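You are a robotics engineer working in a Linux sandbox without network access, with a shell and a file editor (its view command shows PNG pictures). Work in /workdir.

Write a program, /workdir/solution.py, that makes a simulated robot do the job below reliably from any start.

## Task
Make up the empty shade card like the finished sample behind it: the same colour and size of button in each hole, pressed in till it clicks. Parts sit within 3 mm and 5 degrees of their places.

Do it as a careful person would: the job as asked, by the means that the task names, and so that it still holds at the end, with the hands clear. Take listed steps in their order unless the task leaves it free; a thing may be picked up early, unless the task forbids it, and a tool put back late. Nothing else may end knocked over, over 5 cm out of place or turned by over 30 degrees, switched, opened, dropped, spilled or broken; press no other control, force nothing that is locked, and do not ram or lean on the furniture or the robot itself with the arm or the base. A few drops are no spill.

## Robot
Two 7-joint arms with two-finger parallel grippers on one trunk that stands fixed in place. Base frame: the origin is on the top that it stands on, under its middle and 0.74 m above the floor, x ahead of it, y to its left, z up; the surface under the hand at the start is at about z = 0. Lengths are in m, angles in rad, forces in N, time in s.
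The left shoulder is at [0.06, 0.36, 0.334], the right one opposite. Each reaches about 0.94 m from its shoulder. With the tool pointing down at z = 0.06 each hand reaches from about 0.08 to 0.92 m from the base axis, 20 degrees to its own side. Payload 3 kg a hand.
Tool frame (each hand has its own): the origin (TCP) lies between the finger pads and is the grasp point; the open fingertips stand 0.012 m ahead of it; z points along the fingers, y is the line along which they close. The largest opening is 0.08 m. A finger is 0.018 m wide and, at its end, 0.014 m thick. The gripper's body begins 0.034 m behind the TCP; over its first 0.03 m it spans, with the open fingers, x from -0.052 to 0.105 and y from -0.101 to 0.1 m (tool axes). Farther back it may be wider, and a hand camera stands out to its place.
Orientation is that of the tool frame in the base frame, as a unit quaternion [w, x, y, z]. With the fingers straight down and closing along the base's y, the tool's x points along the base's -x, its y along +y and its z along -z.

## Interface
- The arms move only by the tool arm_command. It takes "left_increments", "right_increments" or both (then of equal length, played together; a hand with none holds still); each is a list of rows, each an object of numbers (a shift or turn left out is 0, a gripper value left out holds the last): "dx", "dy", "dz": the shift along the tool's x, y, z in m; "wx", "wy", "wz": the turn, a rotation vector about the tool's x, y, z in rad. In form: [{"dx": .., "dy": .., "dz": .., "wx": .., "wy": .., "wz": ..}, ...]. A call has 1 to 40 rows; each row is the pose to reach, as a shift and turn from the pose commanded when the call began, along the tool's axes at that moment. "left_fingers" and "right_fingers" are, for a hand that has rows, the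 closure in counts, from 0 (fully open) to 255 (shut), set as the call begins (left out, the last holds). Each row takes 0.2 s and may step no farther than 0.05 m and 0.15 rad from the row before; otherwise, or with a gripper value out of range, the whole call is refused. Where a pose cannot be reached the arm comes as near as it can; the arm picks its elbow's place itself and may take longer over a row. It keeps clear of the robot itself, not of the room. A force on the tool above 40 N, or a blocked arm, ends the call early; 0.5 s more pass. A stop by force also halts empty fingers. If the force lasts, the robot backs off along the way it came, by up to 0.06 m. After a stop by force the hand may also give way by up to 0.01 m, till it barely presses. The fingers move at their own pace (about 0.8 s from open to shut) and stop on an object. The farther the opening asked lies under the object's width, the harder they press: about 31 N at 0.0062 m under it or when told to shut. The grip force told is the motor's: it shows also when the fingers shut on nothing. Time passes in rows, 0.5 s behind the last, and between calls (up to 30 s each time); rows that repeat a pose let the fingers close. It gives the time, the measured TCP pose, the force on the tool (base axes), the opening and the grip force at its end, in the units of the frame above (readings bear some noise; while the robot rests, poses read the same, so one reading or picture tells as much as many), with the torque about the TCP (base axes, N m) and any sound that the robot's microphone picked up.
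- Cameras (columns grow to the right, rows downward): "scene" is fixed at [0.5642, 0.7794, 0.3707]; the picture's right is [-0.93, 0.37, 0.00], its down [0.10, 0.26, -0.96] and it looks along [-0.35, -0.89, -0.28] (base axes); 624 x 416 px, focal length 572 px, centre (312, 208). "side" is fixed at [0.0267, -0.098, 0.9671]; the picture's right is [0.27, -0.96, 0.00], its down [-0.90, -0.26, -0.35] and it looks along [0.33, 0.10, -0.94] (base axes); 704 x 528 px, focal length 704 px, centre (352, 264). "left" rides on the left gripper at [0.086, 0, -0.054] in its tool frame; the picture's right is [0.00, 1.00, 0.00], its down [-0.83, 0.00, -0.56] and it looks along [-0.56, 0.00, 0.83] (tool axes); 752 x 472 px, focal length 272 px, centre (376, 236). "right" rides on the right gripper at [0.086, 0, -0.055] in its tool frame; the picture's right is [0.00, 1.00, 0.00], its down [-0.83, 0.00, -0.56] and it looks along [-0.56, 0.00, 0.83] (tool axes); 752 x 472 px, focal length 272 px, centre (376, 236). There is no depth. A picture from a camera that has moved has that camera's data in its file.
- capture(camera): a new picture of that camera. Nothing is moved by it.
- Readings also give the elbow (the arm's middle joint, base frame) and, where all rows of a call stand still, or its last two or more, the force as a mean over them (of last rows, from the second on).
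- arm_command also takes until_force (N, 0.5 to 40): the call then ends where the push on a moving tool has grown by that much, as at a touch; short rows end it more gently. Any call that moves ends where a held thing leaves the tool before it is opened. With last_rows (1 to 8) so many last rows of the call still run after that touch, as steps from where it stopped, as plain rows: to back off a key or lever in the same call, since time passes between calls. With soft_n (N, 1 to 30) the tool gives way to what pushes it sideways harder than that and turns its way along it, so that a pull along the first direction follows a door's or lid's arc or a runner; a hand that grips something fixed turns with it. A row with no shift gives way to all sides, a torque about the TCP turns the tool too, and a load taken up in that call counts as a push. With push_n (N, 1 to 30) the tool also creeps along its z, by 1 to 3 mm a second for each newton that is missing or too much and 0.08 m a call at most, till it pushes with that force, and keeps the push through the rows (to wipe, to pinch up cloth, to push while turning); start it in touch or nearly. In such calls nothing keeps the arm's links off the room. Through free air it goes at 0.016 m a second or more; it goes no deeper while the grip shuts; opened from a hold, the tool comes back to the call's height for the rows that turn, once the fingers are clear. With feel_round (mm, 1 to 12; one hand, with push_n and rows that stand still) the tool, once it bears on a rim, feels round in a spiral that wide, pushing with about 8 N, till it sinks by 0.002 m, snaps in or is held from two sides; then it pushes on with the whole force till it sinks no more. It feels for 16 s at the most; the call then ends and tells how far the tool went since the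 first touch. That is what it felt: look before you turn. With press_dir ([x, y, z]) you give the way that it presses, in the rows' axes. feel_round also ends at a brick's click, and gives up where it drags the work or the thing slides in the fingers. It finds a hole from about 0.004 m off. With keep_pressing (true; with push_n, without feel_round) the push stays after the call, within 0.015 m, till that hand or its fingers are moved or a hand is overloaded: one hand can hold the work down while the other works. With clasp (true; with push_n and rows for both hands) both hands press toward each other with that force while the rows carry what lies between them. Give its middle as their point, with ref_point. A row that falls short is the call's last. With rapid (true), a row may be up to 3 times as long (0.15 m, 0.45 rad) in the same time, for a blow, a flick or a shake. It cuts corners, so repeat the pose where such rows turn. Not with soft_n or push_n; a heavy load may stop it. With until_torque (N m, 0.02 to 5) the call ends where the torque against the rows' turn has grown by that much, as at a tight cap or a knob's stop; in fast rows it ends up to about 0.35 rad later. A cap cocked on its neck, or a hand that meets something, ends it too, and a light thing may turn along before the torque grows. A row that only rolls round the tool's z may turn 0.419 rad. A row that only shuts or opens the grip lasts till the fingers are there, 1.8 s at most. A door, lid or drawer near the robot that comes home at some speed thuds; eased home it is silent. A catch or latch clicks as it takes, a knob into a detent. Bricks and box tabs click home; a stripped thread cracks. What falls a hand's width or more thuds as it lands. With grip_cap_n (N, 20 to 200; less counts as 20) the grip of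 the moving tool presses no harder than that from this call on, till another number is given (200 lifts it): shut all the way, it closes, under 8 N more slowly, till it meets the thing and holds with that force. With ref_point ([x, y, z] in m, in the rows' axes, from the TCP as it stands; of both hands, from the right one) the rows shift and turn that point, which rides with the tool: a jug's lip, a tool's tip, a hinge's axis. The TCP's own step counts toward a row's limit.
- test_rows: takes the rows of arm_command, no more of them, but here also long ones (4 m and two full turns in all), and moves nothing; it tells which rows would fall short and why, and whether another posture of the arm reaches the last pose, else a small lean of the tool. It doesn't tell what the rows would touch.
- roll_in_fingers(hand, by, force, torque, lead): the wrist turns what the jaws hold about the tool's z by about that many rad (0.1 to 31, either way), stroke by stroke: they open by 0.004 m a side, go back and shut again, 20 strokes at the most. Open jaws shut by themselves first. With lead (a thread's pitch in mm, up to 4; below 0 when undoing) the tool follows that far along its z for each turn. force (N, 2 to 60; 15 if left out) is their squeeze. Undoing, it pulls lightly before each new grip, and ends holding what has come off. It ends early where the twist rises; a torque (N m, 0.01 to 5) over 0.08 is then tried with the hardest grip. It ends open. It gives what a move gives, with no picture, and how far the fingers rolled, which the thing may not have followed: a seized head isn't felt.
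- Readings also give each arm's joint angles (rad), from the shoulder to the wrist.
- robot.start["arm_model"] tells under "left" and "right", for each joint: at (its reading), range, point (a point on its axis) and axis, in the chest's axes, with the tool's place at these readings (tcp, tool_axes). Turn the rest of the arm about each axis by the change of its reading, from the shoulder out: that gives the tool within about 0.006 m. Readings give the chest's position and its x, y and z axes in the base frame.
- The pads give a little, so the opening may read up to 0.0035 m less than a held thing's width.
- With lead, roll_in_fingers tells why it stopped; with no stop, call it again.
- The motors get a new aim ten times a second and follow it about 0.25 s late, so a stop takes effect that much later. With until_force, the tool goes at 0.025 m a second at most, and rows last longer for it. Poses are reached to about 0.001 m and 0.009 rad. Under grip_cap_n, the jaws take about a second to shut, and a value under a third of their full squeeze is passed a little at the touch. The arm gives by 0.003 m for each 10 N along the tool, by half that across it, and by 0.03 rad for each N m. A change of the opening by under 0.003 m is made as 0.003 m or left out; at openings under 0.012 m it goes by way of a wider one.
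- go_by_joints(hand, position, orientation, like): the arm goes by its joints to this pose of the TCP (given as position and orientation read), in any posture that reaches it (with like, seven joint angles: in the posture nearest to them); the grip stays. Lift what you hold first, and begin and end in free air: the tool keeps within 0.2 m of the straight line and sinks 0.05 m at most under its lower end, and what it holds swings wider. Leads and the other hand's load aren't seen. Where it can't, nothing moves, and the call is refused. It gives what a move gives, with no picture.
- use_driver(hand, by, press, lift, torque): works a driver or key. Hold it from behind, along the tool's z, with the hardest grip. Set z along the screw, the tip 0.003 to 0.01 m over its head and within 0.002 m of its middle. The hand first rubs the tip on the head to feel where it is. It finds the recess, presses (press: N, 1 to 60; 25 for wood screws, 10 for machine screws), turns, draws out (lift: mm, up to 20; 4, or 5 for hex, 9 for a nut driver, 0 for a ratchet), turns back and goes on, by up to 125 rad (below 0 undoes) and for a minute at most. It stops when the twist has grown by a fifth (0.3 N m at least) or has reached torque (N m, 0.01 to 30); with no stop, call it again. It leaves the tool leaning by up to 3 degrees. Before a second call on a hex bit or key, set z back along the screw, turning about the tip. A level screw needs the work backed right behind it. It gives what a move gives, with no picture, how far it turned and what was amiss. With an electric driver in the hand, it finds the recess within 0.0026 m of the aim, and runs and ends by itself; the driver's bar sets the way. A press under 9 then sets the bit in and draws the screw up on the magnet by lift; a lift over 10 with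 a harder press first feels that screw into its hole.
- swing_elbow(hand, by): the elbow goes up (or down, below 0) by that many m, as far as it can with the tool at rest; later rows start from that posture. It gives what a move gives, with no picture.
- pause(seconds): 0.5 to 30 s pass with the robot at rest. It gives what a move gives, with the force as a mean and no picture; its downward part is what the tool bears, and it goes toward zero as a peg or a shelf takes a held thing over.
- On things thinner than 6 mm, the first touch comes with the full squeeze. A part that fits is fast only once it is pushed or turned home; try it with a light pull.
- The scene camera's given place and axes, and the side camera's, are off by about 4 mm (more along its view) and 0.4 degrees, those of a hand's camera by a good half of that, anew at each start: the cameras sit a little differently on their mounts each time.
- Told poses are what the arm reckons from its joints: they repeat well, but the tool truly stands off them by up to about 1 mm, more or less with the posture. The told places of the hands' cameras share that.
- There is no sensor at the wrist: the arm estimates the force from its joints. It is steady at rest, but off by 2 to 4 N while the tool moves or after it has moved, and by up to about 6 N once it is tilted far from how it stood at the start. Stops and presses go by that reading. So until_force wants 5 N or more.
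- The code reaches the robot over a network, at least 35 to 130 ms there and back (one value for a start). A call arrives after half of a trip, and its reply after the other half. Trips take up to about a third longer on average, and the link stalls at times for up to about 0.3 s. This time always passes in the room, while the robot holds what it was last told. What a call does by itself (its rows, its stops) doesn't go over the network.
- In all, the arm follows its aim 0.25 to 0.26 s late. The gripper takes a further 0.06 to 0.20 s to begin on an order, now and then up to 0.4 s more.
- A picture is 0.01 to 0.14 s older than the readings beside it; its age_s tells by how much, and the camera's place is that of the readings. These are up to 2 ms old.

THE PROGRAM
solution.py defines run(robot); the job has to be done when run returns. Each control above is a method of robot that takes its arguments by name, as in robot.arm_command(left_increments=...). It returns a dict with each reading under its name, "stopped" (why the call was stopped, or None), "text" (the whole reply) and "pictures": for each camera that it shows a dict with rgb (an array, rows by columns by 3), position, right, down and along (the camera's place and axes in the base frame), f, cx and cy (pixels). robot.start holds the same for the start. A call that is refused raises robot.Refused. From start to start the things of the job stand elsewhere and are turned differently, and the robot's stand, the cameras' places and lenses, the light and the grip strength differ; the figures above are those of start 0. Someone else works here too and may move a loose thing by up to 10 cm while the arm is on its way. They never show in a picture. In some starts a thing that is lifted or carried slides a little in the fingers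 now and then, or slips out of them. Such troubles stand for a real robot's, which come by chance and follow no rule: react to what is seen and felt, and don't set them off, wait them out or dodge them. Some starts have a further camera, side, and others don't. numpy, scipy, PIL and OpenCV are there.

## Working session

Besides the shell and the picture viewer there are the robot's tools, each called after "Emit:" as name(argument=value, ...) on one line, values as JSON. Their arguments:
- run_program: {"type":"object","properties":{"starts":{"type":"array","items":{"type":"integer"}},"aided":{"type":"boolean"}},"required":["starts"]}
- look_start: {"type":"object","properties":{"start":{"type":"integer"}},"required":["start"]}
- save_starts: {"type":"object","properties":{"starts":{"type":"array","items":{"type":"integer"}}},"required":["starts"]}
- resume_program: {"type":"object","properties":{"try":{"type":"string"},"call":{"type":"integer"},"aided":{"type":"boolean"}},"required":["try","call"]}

Start 0 reads:
t: 0.0
left_position: [0.4994, 0.1419, 0.3145]
left_orientation: [0.0, 0.001, 1.0, -0.001]
left_contact_force: [0.0, 0.0, 0.0]
left_ft_torque: [0.0, 0.0, 0.0]
left_width: 0.08
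left_gripper_force: 0.1
left_joint angles: [0.07, -0.161, 0.379, 2.288, 0.072, 1.004, 0.405]
left_elbow: [0.0829, 0.3279, 0.658]
right_position: [0.6156, -0.2765, 0.2696]
right_orientation: [0.001, 0.0, 1.0, 0.0]
right_contact_force: [0.0, 0.0, 0.0]
right_ft_torque: [0.0, 0.0, 0.0]
right_width: 0.08
right_gripper_force: 0.0
right_joint angles: [0.101, 0.108, 0.049, 2.101, -0.007, 0.93, 0.154]
right_elbow: [0.1751, -0.3439, 0.639]
chest position: [-0.0002, -0.0002, 0.3339]
chest axes: [[1.0, 0.0004, 0.0], [-0.0004, 1.0, 0.0], [0.0, 0.0, 1.0]]
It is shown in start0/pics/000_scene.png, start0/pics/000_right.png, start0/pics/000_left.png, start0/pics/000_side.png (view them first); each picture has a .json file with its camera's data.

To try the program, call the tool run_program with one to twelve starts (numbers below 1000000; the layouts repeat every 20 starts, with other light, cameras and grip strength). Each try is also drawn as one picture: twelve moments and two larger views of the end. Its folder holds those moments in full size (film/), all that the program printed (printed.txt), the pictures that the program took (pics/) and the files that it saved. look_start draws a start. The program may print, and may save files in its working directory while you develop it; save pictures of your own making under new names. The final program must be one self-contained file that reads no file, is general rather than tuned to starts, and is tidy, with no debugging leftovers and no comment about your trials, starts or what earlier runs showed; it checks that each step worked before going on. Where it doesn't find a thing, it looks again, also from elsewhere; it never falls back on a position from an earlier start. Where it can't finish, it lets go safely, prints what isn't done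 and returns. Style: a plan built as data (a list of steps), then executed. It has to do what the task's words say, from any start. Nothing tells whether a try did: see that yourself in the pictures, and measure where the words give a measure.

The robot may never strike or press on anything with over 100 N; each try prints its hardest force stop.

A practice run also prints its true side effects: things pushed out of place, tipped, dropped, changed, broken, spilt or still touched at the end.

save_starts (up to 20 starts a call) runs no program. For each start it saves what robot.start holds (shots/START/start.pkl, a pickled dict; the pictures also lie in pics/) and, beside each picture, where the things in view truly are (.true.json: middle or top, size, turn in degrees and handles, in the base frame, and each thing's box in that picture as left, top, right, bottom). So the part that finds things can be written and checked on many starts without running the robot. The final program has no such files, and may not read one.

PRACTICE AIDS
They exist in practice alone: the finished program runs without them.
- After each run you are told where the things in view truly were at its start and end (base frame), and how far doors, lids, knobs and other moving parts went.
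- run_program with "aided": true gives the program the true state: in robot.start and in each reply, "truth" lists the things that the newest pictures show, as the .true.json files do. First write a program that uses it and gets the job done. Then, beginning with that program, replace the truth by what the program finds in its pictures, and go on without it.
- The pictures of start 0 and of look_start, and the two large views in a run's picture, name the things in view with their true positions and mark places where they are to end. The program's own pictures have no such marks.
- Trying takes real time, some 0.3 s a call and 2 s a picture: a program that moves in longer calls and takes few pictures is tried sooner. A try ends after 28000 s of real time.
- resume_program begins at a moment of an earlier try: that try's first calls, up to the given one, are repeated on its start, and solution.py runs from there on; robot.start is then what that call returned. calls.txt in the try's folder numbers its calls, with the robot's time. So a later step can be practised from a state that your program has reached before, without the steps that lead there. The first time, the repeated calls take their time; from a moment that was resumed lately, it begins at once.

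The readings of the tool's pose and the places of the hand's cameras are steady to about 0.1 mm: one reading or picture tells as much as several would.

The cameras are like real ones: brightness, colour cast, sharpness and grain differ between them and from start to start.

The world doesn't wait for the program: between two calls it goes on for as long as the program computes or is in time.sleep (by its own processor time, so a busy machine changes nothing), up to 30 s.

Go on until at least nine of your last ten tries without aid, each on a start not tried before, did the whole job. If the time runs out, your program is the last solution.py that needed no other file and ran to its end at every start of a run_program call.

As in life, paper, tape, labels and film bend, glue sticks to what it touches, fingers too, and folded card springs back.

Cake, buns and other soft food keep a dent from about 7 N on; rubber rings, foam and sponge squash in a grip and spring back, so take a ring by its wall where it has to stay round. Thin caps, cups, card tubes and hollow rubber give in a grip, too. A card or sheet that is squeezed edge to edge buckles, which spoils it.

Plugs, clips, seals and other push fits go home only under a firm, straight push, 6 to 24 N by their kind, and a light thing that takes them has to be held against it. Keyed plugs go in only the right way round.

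```bash
cd /workdir; ls -laR . | head -50; for f in start0/pics/*.json; do echo $f; cat $f; echo; done; nproc; python3 -V
```

```text
.:
total 16
drwxr-xr-x  4 agent agent 4096 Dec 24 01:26 .
drwxr-xr-x 22 root  root  4096 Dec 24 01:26 ..
drwxr-xr-x  2 agent agent 4096 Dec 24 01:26 pics
drwxr-xr-x  3 agent agent 4096 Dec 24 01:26 start0

./pics:
total 8
drwxr-xr-x 2 agent agent 4096 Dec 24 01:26 .
drwxr-xr-x 4 agent agent 4096 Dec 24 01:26 ..

./start0:
total 12
drwxr-xr-x 3 agent agent 4096 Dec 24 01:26 .
drwxr-xr-x 4 agent agent 4096 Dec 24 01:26 ..
drwxr-xr-x 2 agent agent 4096 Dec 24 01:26 pics

./start0/pics:
total 1716
drwxr-xr-x 2 agent agent   4096 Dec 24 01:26 .
drwxr-xr-x 3 agent agent   4096 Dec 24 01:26 ..
-rw-r--r-- 1 agent agent    196 Jan  1  1970 000_left.json
-rw-r--r-- 1 agent agent 392956 Jan  1  1970 000_left.png
-rw-r--r-- 1 agent agent    193 Jan  1  1970 000_right.json
-rw-r--r-- 1 agent agent 425868 Jan  1  1970 000_right.png
-rw-r--r-- 1 agent agent    198 Jan  1  1970 000_scene.json
-rw-r--r-- 1 agent agent 365933 Jan  1  1970 000_scene.png
-rw-r--r-- 1 agent agent    197 Jan  1  1970 000_side.json
-rw-r--r-- 1 agent agent 541935 Jan  1  1970 000_side.png
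start0/pics/000_left.json
{"position": [0.4137, 0.1424, 0.3693], "right": [0.0012, 1.0, -0.0022], "down": [0.8262, 0.0003, 0.5633], "along": [0.5633, -0.0025, -0.8262], "f": 272.4, "cx": 376.0, "cy": 236.0, "age_s": 0.026}
start0/pics/000_right.json
{"position": [0.5291, -0.276, 0.324], "right": [-0.0007, 1.0, -0.0002], "down": [0.826, 0.0007, 0.5636], "along": [0.5636, 0.0002, -0.826], "f": 272.4, "cx": 376.0, "cy": 236.0, "age_s": 0.033}
start0/pics/000_scene.json
{"position": [0.5642, 0.7794, 0.3707], "right": [-0.9295, 0.3688, 0.0], "down": [0.1027, 0.2588, -0.9605], "along": [-0.3543, -0.8928, -0.2784], "f": 571.5, "cx": 312.0, "cy": 208.0, "age_s": 0.107}
start0/pics/000_side.json
{"position": [0.0267, -0.098, 0.9671], "right": [0.2748, -0.9615, 0.0], "down": [-0.9022, -0.2579, -0.3456], "along": [0.3323, 0.095, -0.9384], "f": 704.1, "cx": 352.0, "cy": 264.0, "age_s": 0.092}
2
Python 3.13.15
```

View /workdir/start0/pics/000_scene.png

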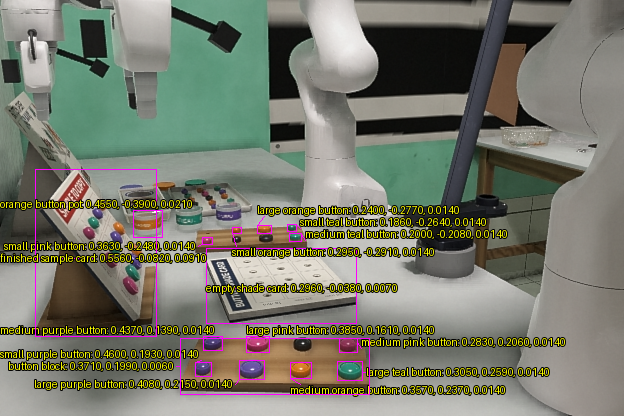

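View /workdir/start0/pics/000_right.png

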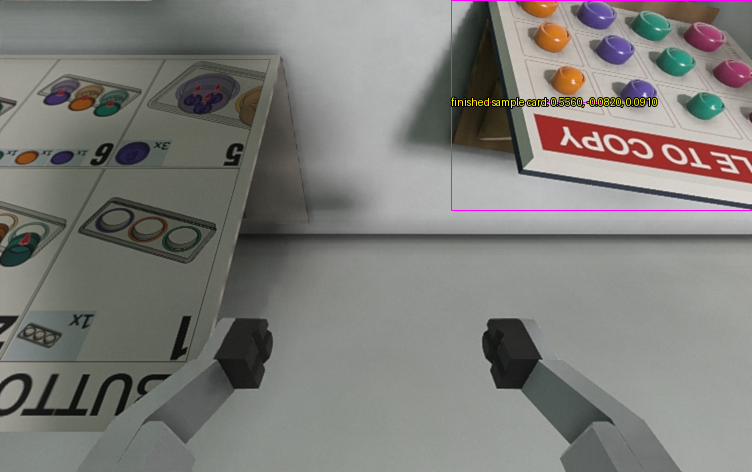

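View /workdir/start0/pics/000_left.png

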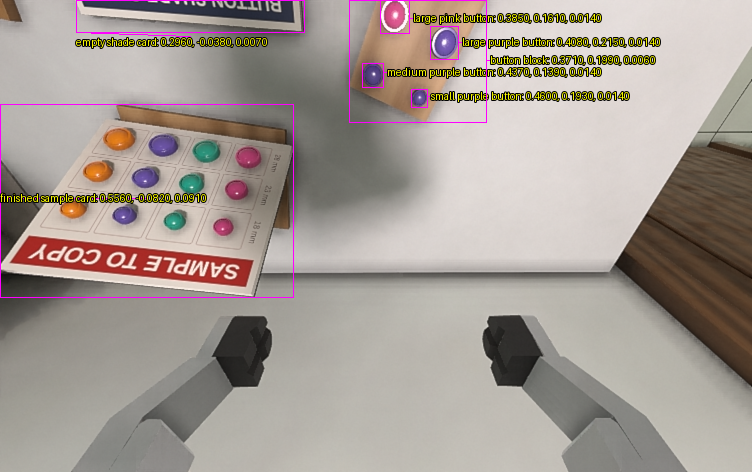

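View /workdir/start0/pics/000_side.png

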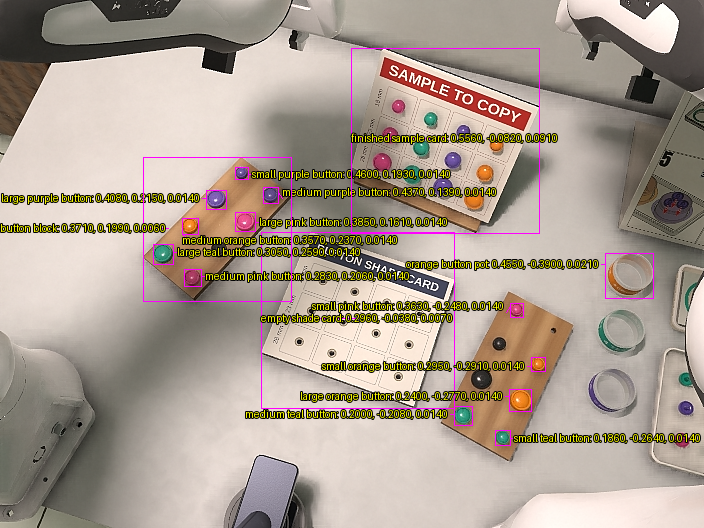

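Emit:
save_starts(starts=[0,1,2,3,4,5,6,7,8,9,10,11,12,13,14,15,16,17,18,19])

```text
shots/0: start.pkl, pics/000_scene.true.json, pics/000_right.true.json, pics/000_left.true.json, pics/000_side.true.json
shots/1: start.pkl, pics/000_scene.true.json, pics/000_right.true.json, pics/000_left.true.json, pics/000_side.true.json
shots/2: start.pkl, pics/000_scene.true.json, pics/000_right.true.json, pics/000_left.true.json, pics/000_side.true.json
shots/3: start.pkl, pics/000_scene.true.json, pics/000_right.true.json, pics/000_left.true.json, pics/000_side.true.json
shots/4: start.pkl, pics/000_scene.true.json, pics/000_right.true.json, pics/000_left.true.json, pics/000_side.true.json
shots/5: start.pkl, pics/000_scene.true.json, pics/000_right.true.json, pics/000_left.true.json, pics/000_side.true.json
shots/6: start.pkl, pics/000_scene.true.json, pics/000_right.true.json, pics/000_left.true.json, pics/000_side.true.json
shots/7: start.pkl, pics/000_scene.true.json, pics/000_right.true.json, pics/000_left.true.json, pics/000_side.true.json
shots/8: start.pkl, pics/000_scene.true.json, pics/000_right.true.json, pics/000_left.true.json, pics/000_side.true.json
shots/9: start.pkl, pics/000_scene.true.json, pics/000_right.true.json, pics/000_left.true.json, pics/000_side.true.json
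shots/10: start.pkl, pics/000_scene.true.json, pics/000_right.true.json, pics/000_left.true.json, pics/000_side.true.json
shots/11: start.pkl, pics/000_scene.true.json, pics/000_right.true.json, pics/000_left.true.json, pics/000_side.true.json
shots/12: start.pkl, pics/000_scene.true.json, pics/000_right.true.json, pics/000_left.true.json, pics/000_side.true.json
shots/13: start.pkl, pics/000_scene.true.json, pics/000_right.true.json, pics/000_left.true.json, pics/000_side.true.json
shots/14: start.pkl, pics/000_scene.true.json, pics/000_right.true.json, pics/000_left.true.json, pics/000_side.true.json
shots/15: start.pkl, pics/000_scene.true.json, pics/000_right.true.json, pics/000_left.true.json, pics/000_side.true.json
shots/16: start.pkl, pics/000_scene.true.json, pics/000_right.true.json, pics/000_left.true.json, pics/000_side.true.json
shots/17: start.pkl, pics/000_scene.true.json, pics/000_right.true.json, pics/000_left.true.json, pics/000_side.true.json
shots/18: start.pkl, pics/000_scene.true.json, pics/000_right.true.json, pics/000_left.true.json, pics/000_side.true.json
shots/19: start.pkl, pics/000_scene.true.json, pics/000_right.true.json, pics/000_left.true.json, pics/000_side.true.json
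```

```bash
cd /workdir; ls shots/0 shots/0/pics; cat shots/0/pics/000_side.true.json; echo; python3 -c "
import pickle
d=pickle.load(open('shots/0/start.pkl','rb'))
for k,v in d.items():
    if k=='pictures':
        for c,p in v.items(): print(c,{a:(b if a!='rgb' else b.shape) for a,b in p.items()})
    else: print(k,repr(v))
"
```

```text
shots/0:
pics
start.pkl

shots/0/pics:
000_left.json
000_left.png
000_left.true.json
000_right.json
000_right.png
000_right.true.json
000_scene.json
000_scene.png
000_scene.true.json
000_side.json
000_side.png
000_side.true.json
{"time_s": 0.0, "things": [{"name": "empty shade card", "centre": [0.296, -0.038, 0.007], "size": [0.22, 0.19, 0.014], "yaw": -94.0, "tilt": 0, "foot_top_z": [0.0, 0.014], "box": [261, 232, 454, 408]}, {"name": "large teal button", "centre": [0.305, 0.259, 0.014], "size": [0.028, 0.028, 0.017], "yaw": 67.0, "tilt": 0, "foot_top_z": [0.005, 0.022], "box": [153, 244, 173, 264]}, {"name": "medium orange button", "centre": [0.357, 0.237, 0.014], "size": [0.023, 0.023, 0.017], "yaw": 67.0, "tilt": 0, "foot_top_z": [0.005, 0.022], "box": [182, 218, 198, 234]}, {"name": "large purple button", "centre": [0.408, 0.215, 0.014], "size": [0.028, 0.028, 0.017], "yaw": 67.0, "tilt": 0, "foot_top_z": [0.005, 0.022], "box": [206, 190, 226, 209]}, {"name": "small purple button", "centre": [0.46, 0.193, 0.014], "size": [0.018, 0.018, 0.017], "yaw": 67.0, "tilt": 0, "foot_top_z": [0.005, 0.022], "box": [235, 167, 248, 179]}, {"name": "medium pink button", "centre": [0.283, 0.206, 0.014], "size": [0.023, 0.023, 0.017], "yaw": 67.0, "tilt": 0, "foot_top_z": [0.005, 0.022], "box": [184, 269, 201, 286]}, {"name": "large pink button", "centre": [0.385, 0.161, 0.014], "size": [0.028, 0.028, 0.017], "yaw": 67.0, "tilt": 0, "foot_top_z":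 [0.005, 0.022], "box": [235, 212, 255, 231]}, {"name": "medium purple button", "centre": [0.437, 0.139, 0.014], "size": [0.023, 0.023, 0.017], "yaw": 67.0, "tilt": 0, "foot_top_z": [0.005, 0.022], "box": [263, 187, 278, 203]}, {"name": "medium teal button", "centre": [0.2, -0.208, 0.014], "size": [0.023, 0.023, 0.017], "yaw": 76.0, "tilt": 0, "foot_top_z": [0.005, 0.022], "box": [454, 406, 472, 425]}, {"name": "small pink button", "centre": [0.363, -0.248, 0.014], "size": [0.018, 0.018, 0.017], "yaw": 76.0, "tilt": 0, "foot_top_z": [0.005, 0.022], "box": [510, 303, 523, 317]}, {"name": "small teal button", "centre": [0.186, -0.264, 0.014], "size": [0.018, 0.018, 0.017], "yaw": 76.0, "tilt": 0, "foot_top_z": [0.005, 0.022], "box": [495, 430, 510, 445]}, {"name": "large orange button", "centre": [0.24, -0.277, 0.014], "size": [0.028, 0.028, 0.017], "yaw": 76.0, "tilt": 0, "foot_top_z": [0.005, 0.022], "box": [509, 389, 531, 411]}, {"name": "small orange button", "centre": [0.295, -0.291, 0.014], "size": [0.018, 0.018, 0.017], "yaw": 76.0, "tilt": 0, "foot_top_z": [0.005, 0.022], "box": [531, 357, 545, 371]}, {"name": "finished sample card", "centre": [0.556, -0.082, 0.091], "size": [0.22, 0.15, 0.182], "yaw": -99.0, "tilt": 0, "foot_top_z": [0.0, 0.182], "box": [351, 48, 539, 233]}, {"name": "orange button pot", "centre": [0.455, -0.39, 0.021], "size": [0.054, 0.054, 0.042], "yaw": -90.0, "tilt": 0, "foot_top_z": [0.0, 0.042], "box": [605, 253, 653, 298]}, {"name": "button block", "centre": [0.371, 0.199, 0.006], "size": [0.1, 0.21, 0.012], "yaw": -113.0, "tilt": 0, "foot_top_z": [0.0, 0.012], "box": [143, 157, 291, 301]}]}
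stopped None
text 't: 0.0\nleft_position: [0.4994, 0.1419, 0.3145]\nleft_orientation: [0.0, 0.001, 1.0, -0.001]\nleft_contact_force: [0.0, 0.0, 0.0]\nleft_ft_torque: [0.0, 0.0, 0.0]\nleft_width: 0.08\nleft_gripper_force: 0.1\nleft_joint angles: [0.07, -0.161, 0.379, 2.288, 0.072, 1.004, 0.405]\nleft_elbow: [0.0829, 0.3279, 0.658]\nright_position: [0.6156, -0.2765, 0.2696]\nright_orientation: [0.001, 0.0, 1.0, 0.0]\nright_contact_force: [0.0, 0.0, 0.0]\nright_ft_torque: [0.0, 0.0, 0.0]\nright_width: 0.08\nright_gripper_force: 0.0\nright_joint angles: [0.101, 0.108, 0.049, 2.101, -0.007, 0.93, 0.154]\nright_elbow: [0.1751, -0.3439, 0.639]\nchest position: [-0.0002, -0.0002, 0.3339]\nchest axes: [[1.0, 0.0004, 0.0], [-0.0004, 1.0, 0.0], [0.0, 0.0, 1.0]]'
t 0.0
left_position [0.4994, 0.1419, 0.3145]
left_orientation [0.0, 0.001, 1.0, -0.001]
left_contact_force [0.0, 0.0, 0.0]
left_ft_torque [0.0, 0.0, 0.0]
left_width 0.08
left_gripper_force 0.1
left_joint angles [0.07, -0.161, 0.379, 2.288, 0.072, 1.004, 0.405]
left_elbow [0.0829, 0.3279, 0.658]
right_position [0.6156, -0.2765, 0.2696]
right_orientation [0.001, 0.0, 1.0, 0.0]
right_contact_force [0.0, 0.0, 0.0]
right_ft_torque [0.0, 0.0, 0.0]
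right_width 0.08
right_gripper_force 0.0
right_joint angles [0.101, 0.108, 0.049, 2.101, -0.007, 0.93, 0.154]
right_elbow [0.1751, -0.3439, 0.639]
chest position [-0.0002, -0.0002, 0.3339]
chest axes [[1.0, 0.0004, 0.0], [-0.0004, 1.0, 0.0], [0.0, 0.0, 1.0]]
scene {'position': array([0.5642, 0.7794, 0.3707]), 'right': array([-0.9295,  0.3688,  0.    ]), 'down': array([ 0.1027,  0.2588, -0.9605]), 'along': array([-0.3543, -0.8928, -0.2784]), 'f': 571.5, 'cx': 312.0, 'cy': 208.0, 'age_s': 0.107, 'rgb': (416, 624, 3)}
right {'position': array([ 0.5291, -0.276 ,  0.324 ]), 'right': array([-7.e-04,  1.e+00, -2.e-04]), 'down': array([8.260e-01, 7.000e-04, 5.636e-01]), 'along': array([ 5.636e-01,  2.000e-04, -8.260e-01]), 'f': 272.4, 'cx': 376.0, 'cy': 236.0, 'age_s': 0.033, 'rgb': (472, 752, 3)}
left {'position': array([0.4137, 0.1424, 0.3693]), 'right': array([ 0.0012,  1.    , -0.0022]), 'down': array([8.262e-01, 3.000e-04, 5.633e-01]), 'along': array([ 0.5633, -0.0025, -0.8262]), 'f': 272.4, 'cx': 376.0, 'cy': 236.0, 'age_s': 0.026, 'rgb': (472, 752, 3)}
side {'position': array([ 0.0267, -0.098 ,  0.9671]), 'right': array([ 0.2748, -0.9615,  0.    ]), 'down': array([-0.9022, -0.2579, -0.3456]), 'along': array([ 0.3323,  0.095 , -0.9384]), 'f': 704.1, 'cx': 352.0, 'cy': 264.0, 'age_s': 0.092, 'rgb': (528, 704, 3)}
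arm_model {'left': {'at': [0.06999, -0.16127, 0.37943, 2.28865, 0.07173, 1.00322, 0.40457], 'range': [[-2.86234, 2.86234], [-1.72788, 1.72788], [-2.86234, 2.86234], [0.10472, 3.03687], [-2.86234, 2.86234], [-0.57596, 3.12414], [-3.64774, 2.07694]], 'point': [[0.06, 0.36, 0.0], [0.06, 0.36, 0.0], [0.0094, 0.3635, 0.3119], [0.0827, 0.3278, 0.3242], [0.4185, 0.1767, 0.1875], [0.4185, 0.1767, 0.1875], [0.4993, 0.1418, 0.0806]], 'axis': [[0.0, 0.0, -1.0], [0.0699, 0.9976, 0.0], [0.1602, -0.0112, -0.987], [0.4297, 0.901, 0.0595], [-0.7748, 0.334, 0.5368], [0.3953, 0.9186, -0.001], [-0.0004, 0.0013, 1.0]], 'slides': [False, False, False, False, False, False, False], 'tcp': [0.4994, 0.1416, -0.0194], 'tool_axes': [[-1.0, 0.0018, -0.0004], [0.0018, 1.0, -0.0013], [0.0004, -0.0013, -1.0]]}, 'right': {'at': [0.10123, 0.10786, 0.04869, 2.10207, -0.00611, 0.93061, 0.15289], 'range': [[-2.86234, 2.86234], [-1.72788, 1.72788], [-2.86234, 2.86234], [0.10472, 3.03687], [-2.86234, 2.86234], [-0.57596, 3.12414], [-3.64774, 2.07694]], 'point': [[0.06, -0.36, 0.0], [0.06, -0.36, 0.0], [0.0938, -0.3566, 0.3142], [0.1749, -0.3443, 0.3053], [0.5282, -0.2901, 0.1425], [0.5282, -0.2901, 0.1425], [0.6153, -0.2767, 0.0356]], 'axis': [[0.0, 0.0, 1.0], [-0.1011, 0.9949, 0.0], [0.1071, 0.0109, 0.9942], [-0.1491, 0.9888, 0.0052], [0.7932, 0.1228, -0.5965], [-0.1527, 0.9883, 0.0003], [0.0011, 0.0005, -1.0]], 'slides': [False, False, False, False, False, False, False], 'tcp': [0.6154, -0.2766, -0.0644], 'tool_axes': [[-1.0, -0.0004, -0.0011], [-0.0004, 1.0, 0.0005], [0.0011, 0.0005, -1.0]]}}
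```

```bash
cd /workdir; mkdir -p dev; cat > dev/sum.py <<'E'
import json,pickle,glob,numpy as np
from PIL import Image
for s in range(20):
    d=pickle.load(open(f'shots/{s}/start.pkl','rb'))
    th={}
    for f in glob.glob(f'shots/{s}/pics/*.true.json'):
        for t in json.load(open(f))['things']:
            th[(t['name'],tuple(t['centre']))]=t
    print(s,d['left_position'],d['right_position'],d['left_orientation'],d['chest position'],list(d['pictures']),[ (p['rgb'].shape[:2],p['f']) for p in d['pictures'].values()])
    print('   scene',d['pictures']['scene']['position'],'side',d['pictures']['side']['position'])
    for k,t in th.items():
        if not t['name'].endswith('button'): print('     ',t['name'],t['centre'],t['size'],t['yaw'],t['foot_top_z'], {a:b for a,b in t.items() if a not in ('name','centre','size','yaw','foot_top_z','box','tilt')})
for cam in ['side','scene','left','right']:
  for h in range(2):
    W,H=(500,375)
    im=Image.new('RGB',(W*4,H*3))
    for i in range(10):
        im.paste(Image.open(f'shots/{i+10*h}/pics/000_{cam}.png').resize((W,H)),(i%4*W,i//4*H))
    im.save(f'dev/m_{cam}{h}.jpg',quality=90)
E
python3 dev/sum.py
```

```text
0 [0.4994, 0.1419, 0.3145] [0.6156, -0.2765, 0.2696] [0.0, 0.001, 1.0, -0.001] [-0.0002, -0.0002, 0.3339] ['scene', 'right', 'left', 'side'] [((416, 624), 571.5), ((472, 752), 272.4), ((472, 752), 272.4), ((528, 704), 704.1)]
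   scene [0.5642 0.7794 0.3707] side [ 0.0267 -0.098   0.9671]
      empty shade card [0.296, -0.038, 0.007] [0.22, 0.19, 0.014] -94.0 [0.0, 0.014] {}
      finished sample card [0.556, -0.082, 0.091] [0.22, 0.15, 0.182] -99.0 [0.0, 0.182] {}
      orange button pot [0.455, -0.39, 0.021] [0.054, 0.054, 0.042] -90.0 [0.0, 0.042] {}
      button block [0.371, 0.199, 0.006] [0.1, 0.21, 0.012] -113.0 [0.0, 0.012] {}
1 [0.5113, 0.2297, 0.3349] [0.5132, -0.1652, 0.3202] [0.0, 0.0, 1.0, 0.0] [-0.0001, 0.0001, 0.3339] ['scene', 'right', 'left', 'side'] [((416, 624), 566.3), ((472, 752), 272.4), ((472, 752), 272.4), ((528, 704), 661.1)]
   scene [ 0.1652 -0.7769  0.3922] side [-0.1277  0.2365  0.8138]
      empty shade card [0.287, -0.004, 0.007] [0.22, 0.19, 0.014] -79.0 [0.0, 0.014] {}
      finished sample card [0.581, 0.061, 0.091] [0.22, 0.15, 0.182] -64.0 [0.0, 0.182] {}
      orange button pot [0.455, -0.34, 0.021] [0.054, 0.054, 0.042] -90.0 [0.0, 0.042] {}
2 [0.5615, 0.1732, 0.2623] [0.5097, -0.2812, 0.334] [0.0, -0.001, 1.0, 0.0] [0.0001, -0.0001, 0.3339] ['scene', 'right', 'left', 'side'] [((416, 624), 532.4), ((472, 752), 272.4), ((472, 752), 272.4), ((528, 704), 725.3)]
   scene [ 0.2607 -0.8018  0.4308] side [ 0.2455 -0.7968  1.0583]
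      empty shade card [0.269, -0.046, 0.007] [0.22, 0.19, 0.014] -165.0 [0.0, 0.014] {}
      finished sample card [0.571, -0.012, 0.091] [0.22, 0.15, 0.182] -80.0 [0.0, 0.182] {}
      orange button pot [0.455, -0.39, 0.021] [0.054, 0.054, 0.042] -90.0 [0.0, 0.042] {}
      button block [0.335, 0.2, 0.006] [0.1, 0.21, 0.012] -115.0 [0.0, 0.012] {}
3 [0.6489, 0.2042, 0.2857] [0.5815, -0.3777, 0.2721] [0.0, 0.0, 1.0, 0.0] [-0.0001, 0.0001, 0.334] ['scene', 'right', 'left', 'side'] [((416, 624), 571.5), ((472, 752), 272.4), ((472, 752), 272.4), ((528, 704), 725.3)]
   scene [ 0.0914 -0.8996  0.3054] side [ 0.5962 -0.7785  0.6431]
      empty shade card [0.315, -0.052, 0.007] [0.22, 0.19, 0.014] 98.0 [0.0, 0.014] {}
      leaflet [0.629, -0.58, 0.133] [0.42, 0.193, 0.265] -90.0 [0.0, 0.265] {}
      orange button pot [0.455, -0.39, 0.021] [0.054, 0.054, 0.042] -90.0 [0.0, 0.042] {}
4 [0.6061, 0.1489, 0.2701] [0.5093, -0.2407, 0.3326] [0.0, -0.001, 1.0, 0.0] [0.0001, -0.0001, 0.3341] ['scene', 'right', 'left', 'side'] [((416, 624), 519.4), ((472, 752), 272.4), ((472, 752), 272.4), ((528, 704), 570.4)]
   scene [ 0.2952 -0.7288  0.4763] side [-0.0838  0.2663  0.7683]
      empty shade card [0.353, -0.052, 0.007] [0.22, 0.19, 0.014] -92.0 [0.0, 0.014] {}
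      finished sample card [0.57, 0.009, 0.091] [0.22, 0.15, 0.182] -78.0 [0.0, 0.182] {}
      button block [0.399, -0.239, 0.006] [0.1, 0.21, 0.012] -88.0 [0.0, 0.012] {}
5 [0.5554, 0.0701, 0.3064] [0.518, -0.3545, 0.2897] [0.0, 0.0, 1.0, 0.0] [-0.0001, 0.0001, 0.3341] ['scene', 'right', 'left', 'side'] [((416, 624), 571.5), ((472, 752), 272.4), ((472, 752), 272.4), ((528, 704), 704.4)]
   scene [ 0.2921 -0.9089  0.3288] side [-0.024  -0.2137  0.9593]
      empty shade card [0.263, -0.071, 0.007] [0.22, 0.19, 0.014] -90.0 [0.0, 0.014] {}
      finished sample card [0.529, -0.057, 0.091] [0.22, 0.15, 0.182] -97.0 [0.0, 0.182] {}
      orange button pot [0.405, -0.39, 0.021] [0.054, 0.054, 0.042] -90.0 [0.0, 0.042] {}
      leaflet [0.579, -0.58, 0.133] [0.42, 0.193, 0.265] -90.0 [0.0, 0.265] {}
6 [0.6092, 0.1465, 0.3103] [0.5334, -0.3091, 0.2601] [-0.001, 0.001, 1.0, 0.0] [-0.0001, 0.0, 0.3339] ['scene', 'right', 'left', 'side'] [((416, 624), 569.7), ((472, 752), 272.4), ((472, 752), 272.4), ((528, 704), 702.3)]
   scene [0.1191 0.7335 0.3043] side [ 0.3438 -0.6698  0.6783]
      empty shade card [0.298, -0.038, 0.007] [0.22, 0.19, 0.014] -91.0 [0.0, 0.014] {}
      orange button pot [0.455, -0.39, 0.021] [0.054, 0.054, 0.042] -90.0 [0.0, 0.042] {}
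      finished sample card [0.566, -0.108, 0.091] [0.22, 0.15, 0.182] -97.0 [0.0, 0.182] {}
      teal button pot [0.37, -0.39, 0.021] [0.054, 0.054, 0.042] -90.0 [0.0, 0.042] {}
7 [0.6687, 0.2008, 0.3374] [0.5395, -0.282, 0.2904] [0.0, 0.0, 1.0, 0.0] [-0.0, 0.0001, 0.3338] ['scene', 'right', 'left', 'side'] [((416, 624), 521.3), ((472, 752), 272.4), ((472, 752), 272.4), ((528, 704), 725.3)]
   scene [ 0.2343 -0.83    0.5232] side [0.0716 0.1103 0.991 ]
      empty shade card [0.297, -0.054, 0.007] [0.22, 0.19, 0.014] -85.0 [0.0, 0.014] {}
      finished sample card [0.553, -0.086, 0.091] [0.22, 0.15, 0.182] -90.0 [0.0, 0.182] {}
      orange button pot [0.455, -0.39, 0.021] [0.054, 0.054, 0.042] -90.0 [0.0, 0.042] {}
      teal button pot [0.37, -0.39, 0.021] [0.054, 0.054, 0.042] -90.0 [0.0, 0.042] {}
8 [0.5631, 0.2806, 0.3002] [0.6395, -0.2549, 0.2959] [0.0, 0.0, 1.0, 0.0] [-0.0, 0.0, 0.3339] ['scene', 'right', 'left', 'side'] [((416, 624), 571.5), ((472, 752), 272.4), ((472, 752), 272.4), ((528, 704), 725.3)]
   scene [ 0.3715 -0.8381  0.3288] side [ 0.0976 -0.9004  0.9401]
      empty shade card [0.311, 0.003, 0.007] [0.22, 0.19, 0.014] -98.0 [0.0, 0.014] {}
      orange button pot [0.455, -0.34, 0.021] [0.054, 0.054, 0.042] -90.0 [0.0, 0.042] {}
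      leaflet [0.629, -0.53, 0.133] [0.42, 0.193, 0.265] -90.0 [0.0, 0.265] {}
      finished sample card [0.551, 0.001, 0.091] [0.22, 0.15, 0.182] -74.0 [0.0, 0.182] {}
9 [0.5625, 0.2349, 0.3035] [0.5536, -0.3095, 0.3406] [0.0, 0.001, 1.0, 0.0] [-0.0001, 0.0, 0.334] ['scene', 'right', 'left', 'side'] [((416, 624), 571.5), ((472, 752), 272.4), ((472, 752), 272.4), ((528, 704), 725.3)]
   scene [ 0.5132 -0.8393  0.3862] side [ 0.0297 -0.0619  0.9946]
      empty shade card [0.28, -0.011, 0.007] [0.22, 0.19, 0.014] 93.0 [0.0, 0.014] {}
      leaflet [0.579, -0.53, 0.133] [0.42, 0.193, 0.265] -90.0 [0.0, 0.265] {}
      finished sample card [0.533, -0.025, 0.091] [0.22, 0.15, 0.182] -93.0 [0.0, 0.182] {}
      orange button pot [0.405, -0.34, 0.021] [0.054, 0.054, 0.042] -90.0 [0.0, 0.042] {}
10 [0.6752, 0.1772, 0.3364] [0.5024, -0.2799, 0.2933] [0.0, 0.001, 1.0, 0.0] [0.0, -0.0002, 0.334] ['scene', 'right', 'left', 'side'] [((416, 624), 554.6), ((472, 752), 272.4), ((472, 752), 272.4), ((528, 704), 581.0)]
   scene [ 0.2305 -0.7988  0.4752] side [0.4654 0.5909 0.7554]
      empty shade card [0.326, -0.033, 0.007] [0.22, 0.19, 0.014] 83.0 [0.0, 0.014] {}
      finished sample card [0.56, -0.117, 0.091] [0.22, 0.15, 0.182] -83.0 [0.0, 0.182] {}
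      orange button pot [0.455, -0.39, 0.021] [0.054, 0.054, 0.042] -90.0 [0.0, 0.042] {}
      teal button pot [0.37, -0.39, 0.021] [0.054, 0.054, 0.042] -90.0 [0.0, 0.042] {}
11 [0.5482, 0.2057, 0.2841] [0.5631, -0.2916, 0.3352] [0.001, 0.0, 1.0, 0.0] [0.0001, -0.0001, 0.3342] ['scene', 'right', 'left', 'side'] [((416, 624), 571.5), ((472, 752), 272.4), ((472, 752), 272.4), ((528, 704), 717.6)]
   scene [ 0.1605 -0.8439  0.3766] side [0.3389 0.7048 0.615 ]
      empty shade card [0.286, -0.042, 0.007] [0.22, 0.19, 0.014] -101.0 [0.0, 0.014] {}
      button block [0.397, 0.187, 0.006] [0.1, 0.21, 0.012] -82.0 [0.0, 0.012] {}
      finished sample card [0.571, -0.104, 0.091] [0.22, 0.15, 0.182] -82.0 [0.0, 0.182] {}
12 [0.4967, 0.1937, 0.3179] [0.6607, -0.2239, 0.2744] [0.0, 0.0, 1.0, 0.0] [0.0, 0.0001, 0.3341] ['scene', 'right', 'left', 'side'] [((416, 624), 548.1), ((472, 752), 272.4), ((472, 752), 272.4), ((528, 704), 725.3)]
   scene [ 0.621  -0.713   0.5086] side [0.0896 0.0276 0.9734]
      empty shade card [0.325, -0.002, 0.007] [0.22, 0.19, 0.014] -74.0 [0.0, 0.014] {}
      finished sample card [0.568, 0.011, 0.091] [0.22, 0.15, 0.182] -88.0 [0.0, 0.182] {}
      orange button pot [0.455, -0.34, 0.021] [0.054, 0.054, 0.042] -90.0 [0.0, 0.042] {}
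13 [0.5255, 0.1666, 0.2812] [0.4924, -0.2649, 0.2623] [0.0, 0.0, 1.0, 0.0] [0.0, 0.0001, 0.3339] ['scene', 'right', 'left', 'side'] [((416, 624), 571.5), ((472, 752), 272.4), ((472, 752), 272.4), ((528, 704), 651.1)]
   scene [ 0.4631 -0.8089  0.2957] side [0.127  0.6076 0.6778]
      empty shade card [0.306, -0.041, 0.007] [0.22, 0.19, 0.014] -78.0 [0.0, 0.014] {}
      finished sample card [0.552, 0.024, 0.091] [0.22, 0.15, 0.182] -92.0 [0.0, 0.182] {}
      orange button pot [0.455, -0.39, 0.021] [0.054, 0.054, 0.042] -90.0 [0.0, 0.042] {}
14 [0.586, 0.1538, 0.2654] [0.4985, -0.3017, 0.2652] [0.0, 0.0, 1.0, 0.0] [0.0001, -0.0002, 0.3342] ['scene', 'right', 'left', 'side'] [((416, 624), 286.7), ((472, 752), 272.4), ((472, 752), 272.4), ((528, 704), 725.3)]
   scene [-0.1016 -0.0044  0.8877] side [ 0.235  -0.6479  0.8023]
      empty shade card [0.266, -0.036, 0.007] [0.22, 0.19, 0.014] -83.0 [0.0, 0.014] {}
      orange button pot [0.405, -0.39, 0.021] [0.054, 0.054, 0.042] -90.0 [0.0, 0.042] {}
      finished sample card [0.529, -0.046, 0.091] [0.22, 0.15, 0.182] -100.0 [0.0, 0.182] {}
15 [0.6153, 0.1894, 0.2994] [0.4843, -0.2672, 0.3432] [0.0, 0.0, 1.0, 0.0] [-0.0001, 0.0001, 0.334] ['scene', 'right', 'left', 'side'] [((416, 624), 571.5), ((472, 752), 272.4), ((472, 752), 272.4), ((528, 704), 716.7)]
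   scene [0.1457 0.7526 0.3389] side [ 0.3991 -0.6906  0.7235]
      empty shade card [0.294, -0.06, 0.007] [0.22, 0.19, 0.014] -93.0 [0.0, 0.014] {}
      finished sample card [0.558, -0.128, 0.091] [0.22, 0.15, 0.182] -95.0 [0.0, 0.182] {}
      orange button pot [0.455, -0.39, 0.021] [0.054, 0.054, 0.042] -90.0 [0.0, 0.042] {}
16 [0.615, 0.1336, 0.2646] [0.4797, -0.3539, 0.2576] [0.0, -0.001, 1.0, 0.0] [0.0001, 0.0001, 0.3338] ['scene', 'right', 'left', 'side'] [((416, 624), 316.4), ((472, 752), 272.4), ((472, 752), 272.4), ((528, 704), 631.8)]
   scene [-0.0999  0.0036  0.889 ] side [ 0.2421 -0.1518  1.052 ]
      empty shade card [0.323, -0.063, 0.007] [0.22, 0.19, 0.014] -3.0 [0.0, 0.014] {}
      finished sample card [0.568, 0.009, 0.091] [0.22, 0.15, 0.182] -98.0 [0.0, 0.182] {}
      orange button pot [0.455, -0.39, 0.021] [0.054, 0.054, 0.042] -90.0 [0.0, 0.042] {}
      teal button pot [0.37, -0.39, 0.021] [0.054, 0.054, 0.042] -90.0 [0.0, 0.042] {}
17 [0.6411, 0.1588, 0.3047] [0.5431, -0.3453, 0.3017] [0.001, 0.0, 1.0, 0.0] [0.0002, 0.0001, 0.334] ['scene', 'right', 'left', 'side'] [((416, 624), 504.4), ((472, 752), 272.4), ((472, 752), 272.4), ((528, 704), 711.1)]
   scene [0.1684 0.6887 0.5154] side [ 0.2971 -0.7511  0.6476]
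      empty shade card [0.288, -0.051, 0.007] [0.22, 0.19, 0.014] -94.0 [0.0, 0.014] {}
      finished sample card [0.563, 0.0, 0.091] [0.22, 0.15, 0.182] -99.0 [0.0, 0.182] {}
      orange button pot [0.455, -0.39, 0.021] [0.054, 0.054, 0.042] -90.0 [0.0, 0.042] {}
18 [0.6301, 0.171, 0.2929] [0.4814, -0.3095, 0.2604] [0.0, 0.0, 1.0, 0.0] [0.0, -0.0001, 0.3341] ['scene', 'right', 'left', 'side'] [((416, 624), 499.5), ((472, 752), 272.4), ((472, 752), 272.4), ((528, 704), 593.4)]
   scene [ 0.1237 -0.7806  0.4653] side [0.4774 0.5819 0.7177]
      empty shade card [0.341, -0.066, 0.007] [0.22, 0.19, 0.014] -84.0 [0.0, 0.014] {}
      orange button pot [0.455, -0.39, 0.021] [0.054, 0.054, 0.042] -90.0 [0.0, 0.042] {}
      teal button pot [0.37, -0.39, 0.021] [0.054, 0.054, 0.042] -90.0 [0.0, 0.042] {}
19 [0.6278, 0.2197, 0.3257] [0.6016, -0.3437, 0.3207] [0.0, -0.001, 1.0, 0.0] [-0.0001, -0.0001, 0.3341] ['scene', 'right', 'left', 'side'] [((416, 624), 571.5), ((472, 752), 272.4), ((472, 752), 272.4), ((528, 704), 725.3)]
   scene [0.0744 0.7889 0.3303] side [ 0.6201 -1.0003  0.8836]
      empty shade card [0.292, -0.065, 0.007] [0.22, 0.19, 0.014] 81.0 [0.0, 0.014] {}
      leaflet [0.629, -0.58, 0.133] [0.42, 0.193, 0.265] -90.0 [0.0, 0.265] {}
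      orange button pot [0.455, -0.39, 0.021] [0.054, 0.054, 0.042] -90.0 [0.0, 0.042] {}
      finished sample card [0.58, -0.002, 0.091] [0.22, 0.15, 0.182] -109.0 [0.0, 0.182] {}
```

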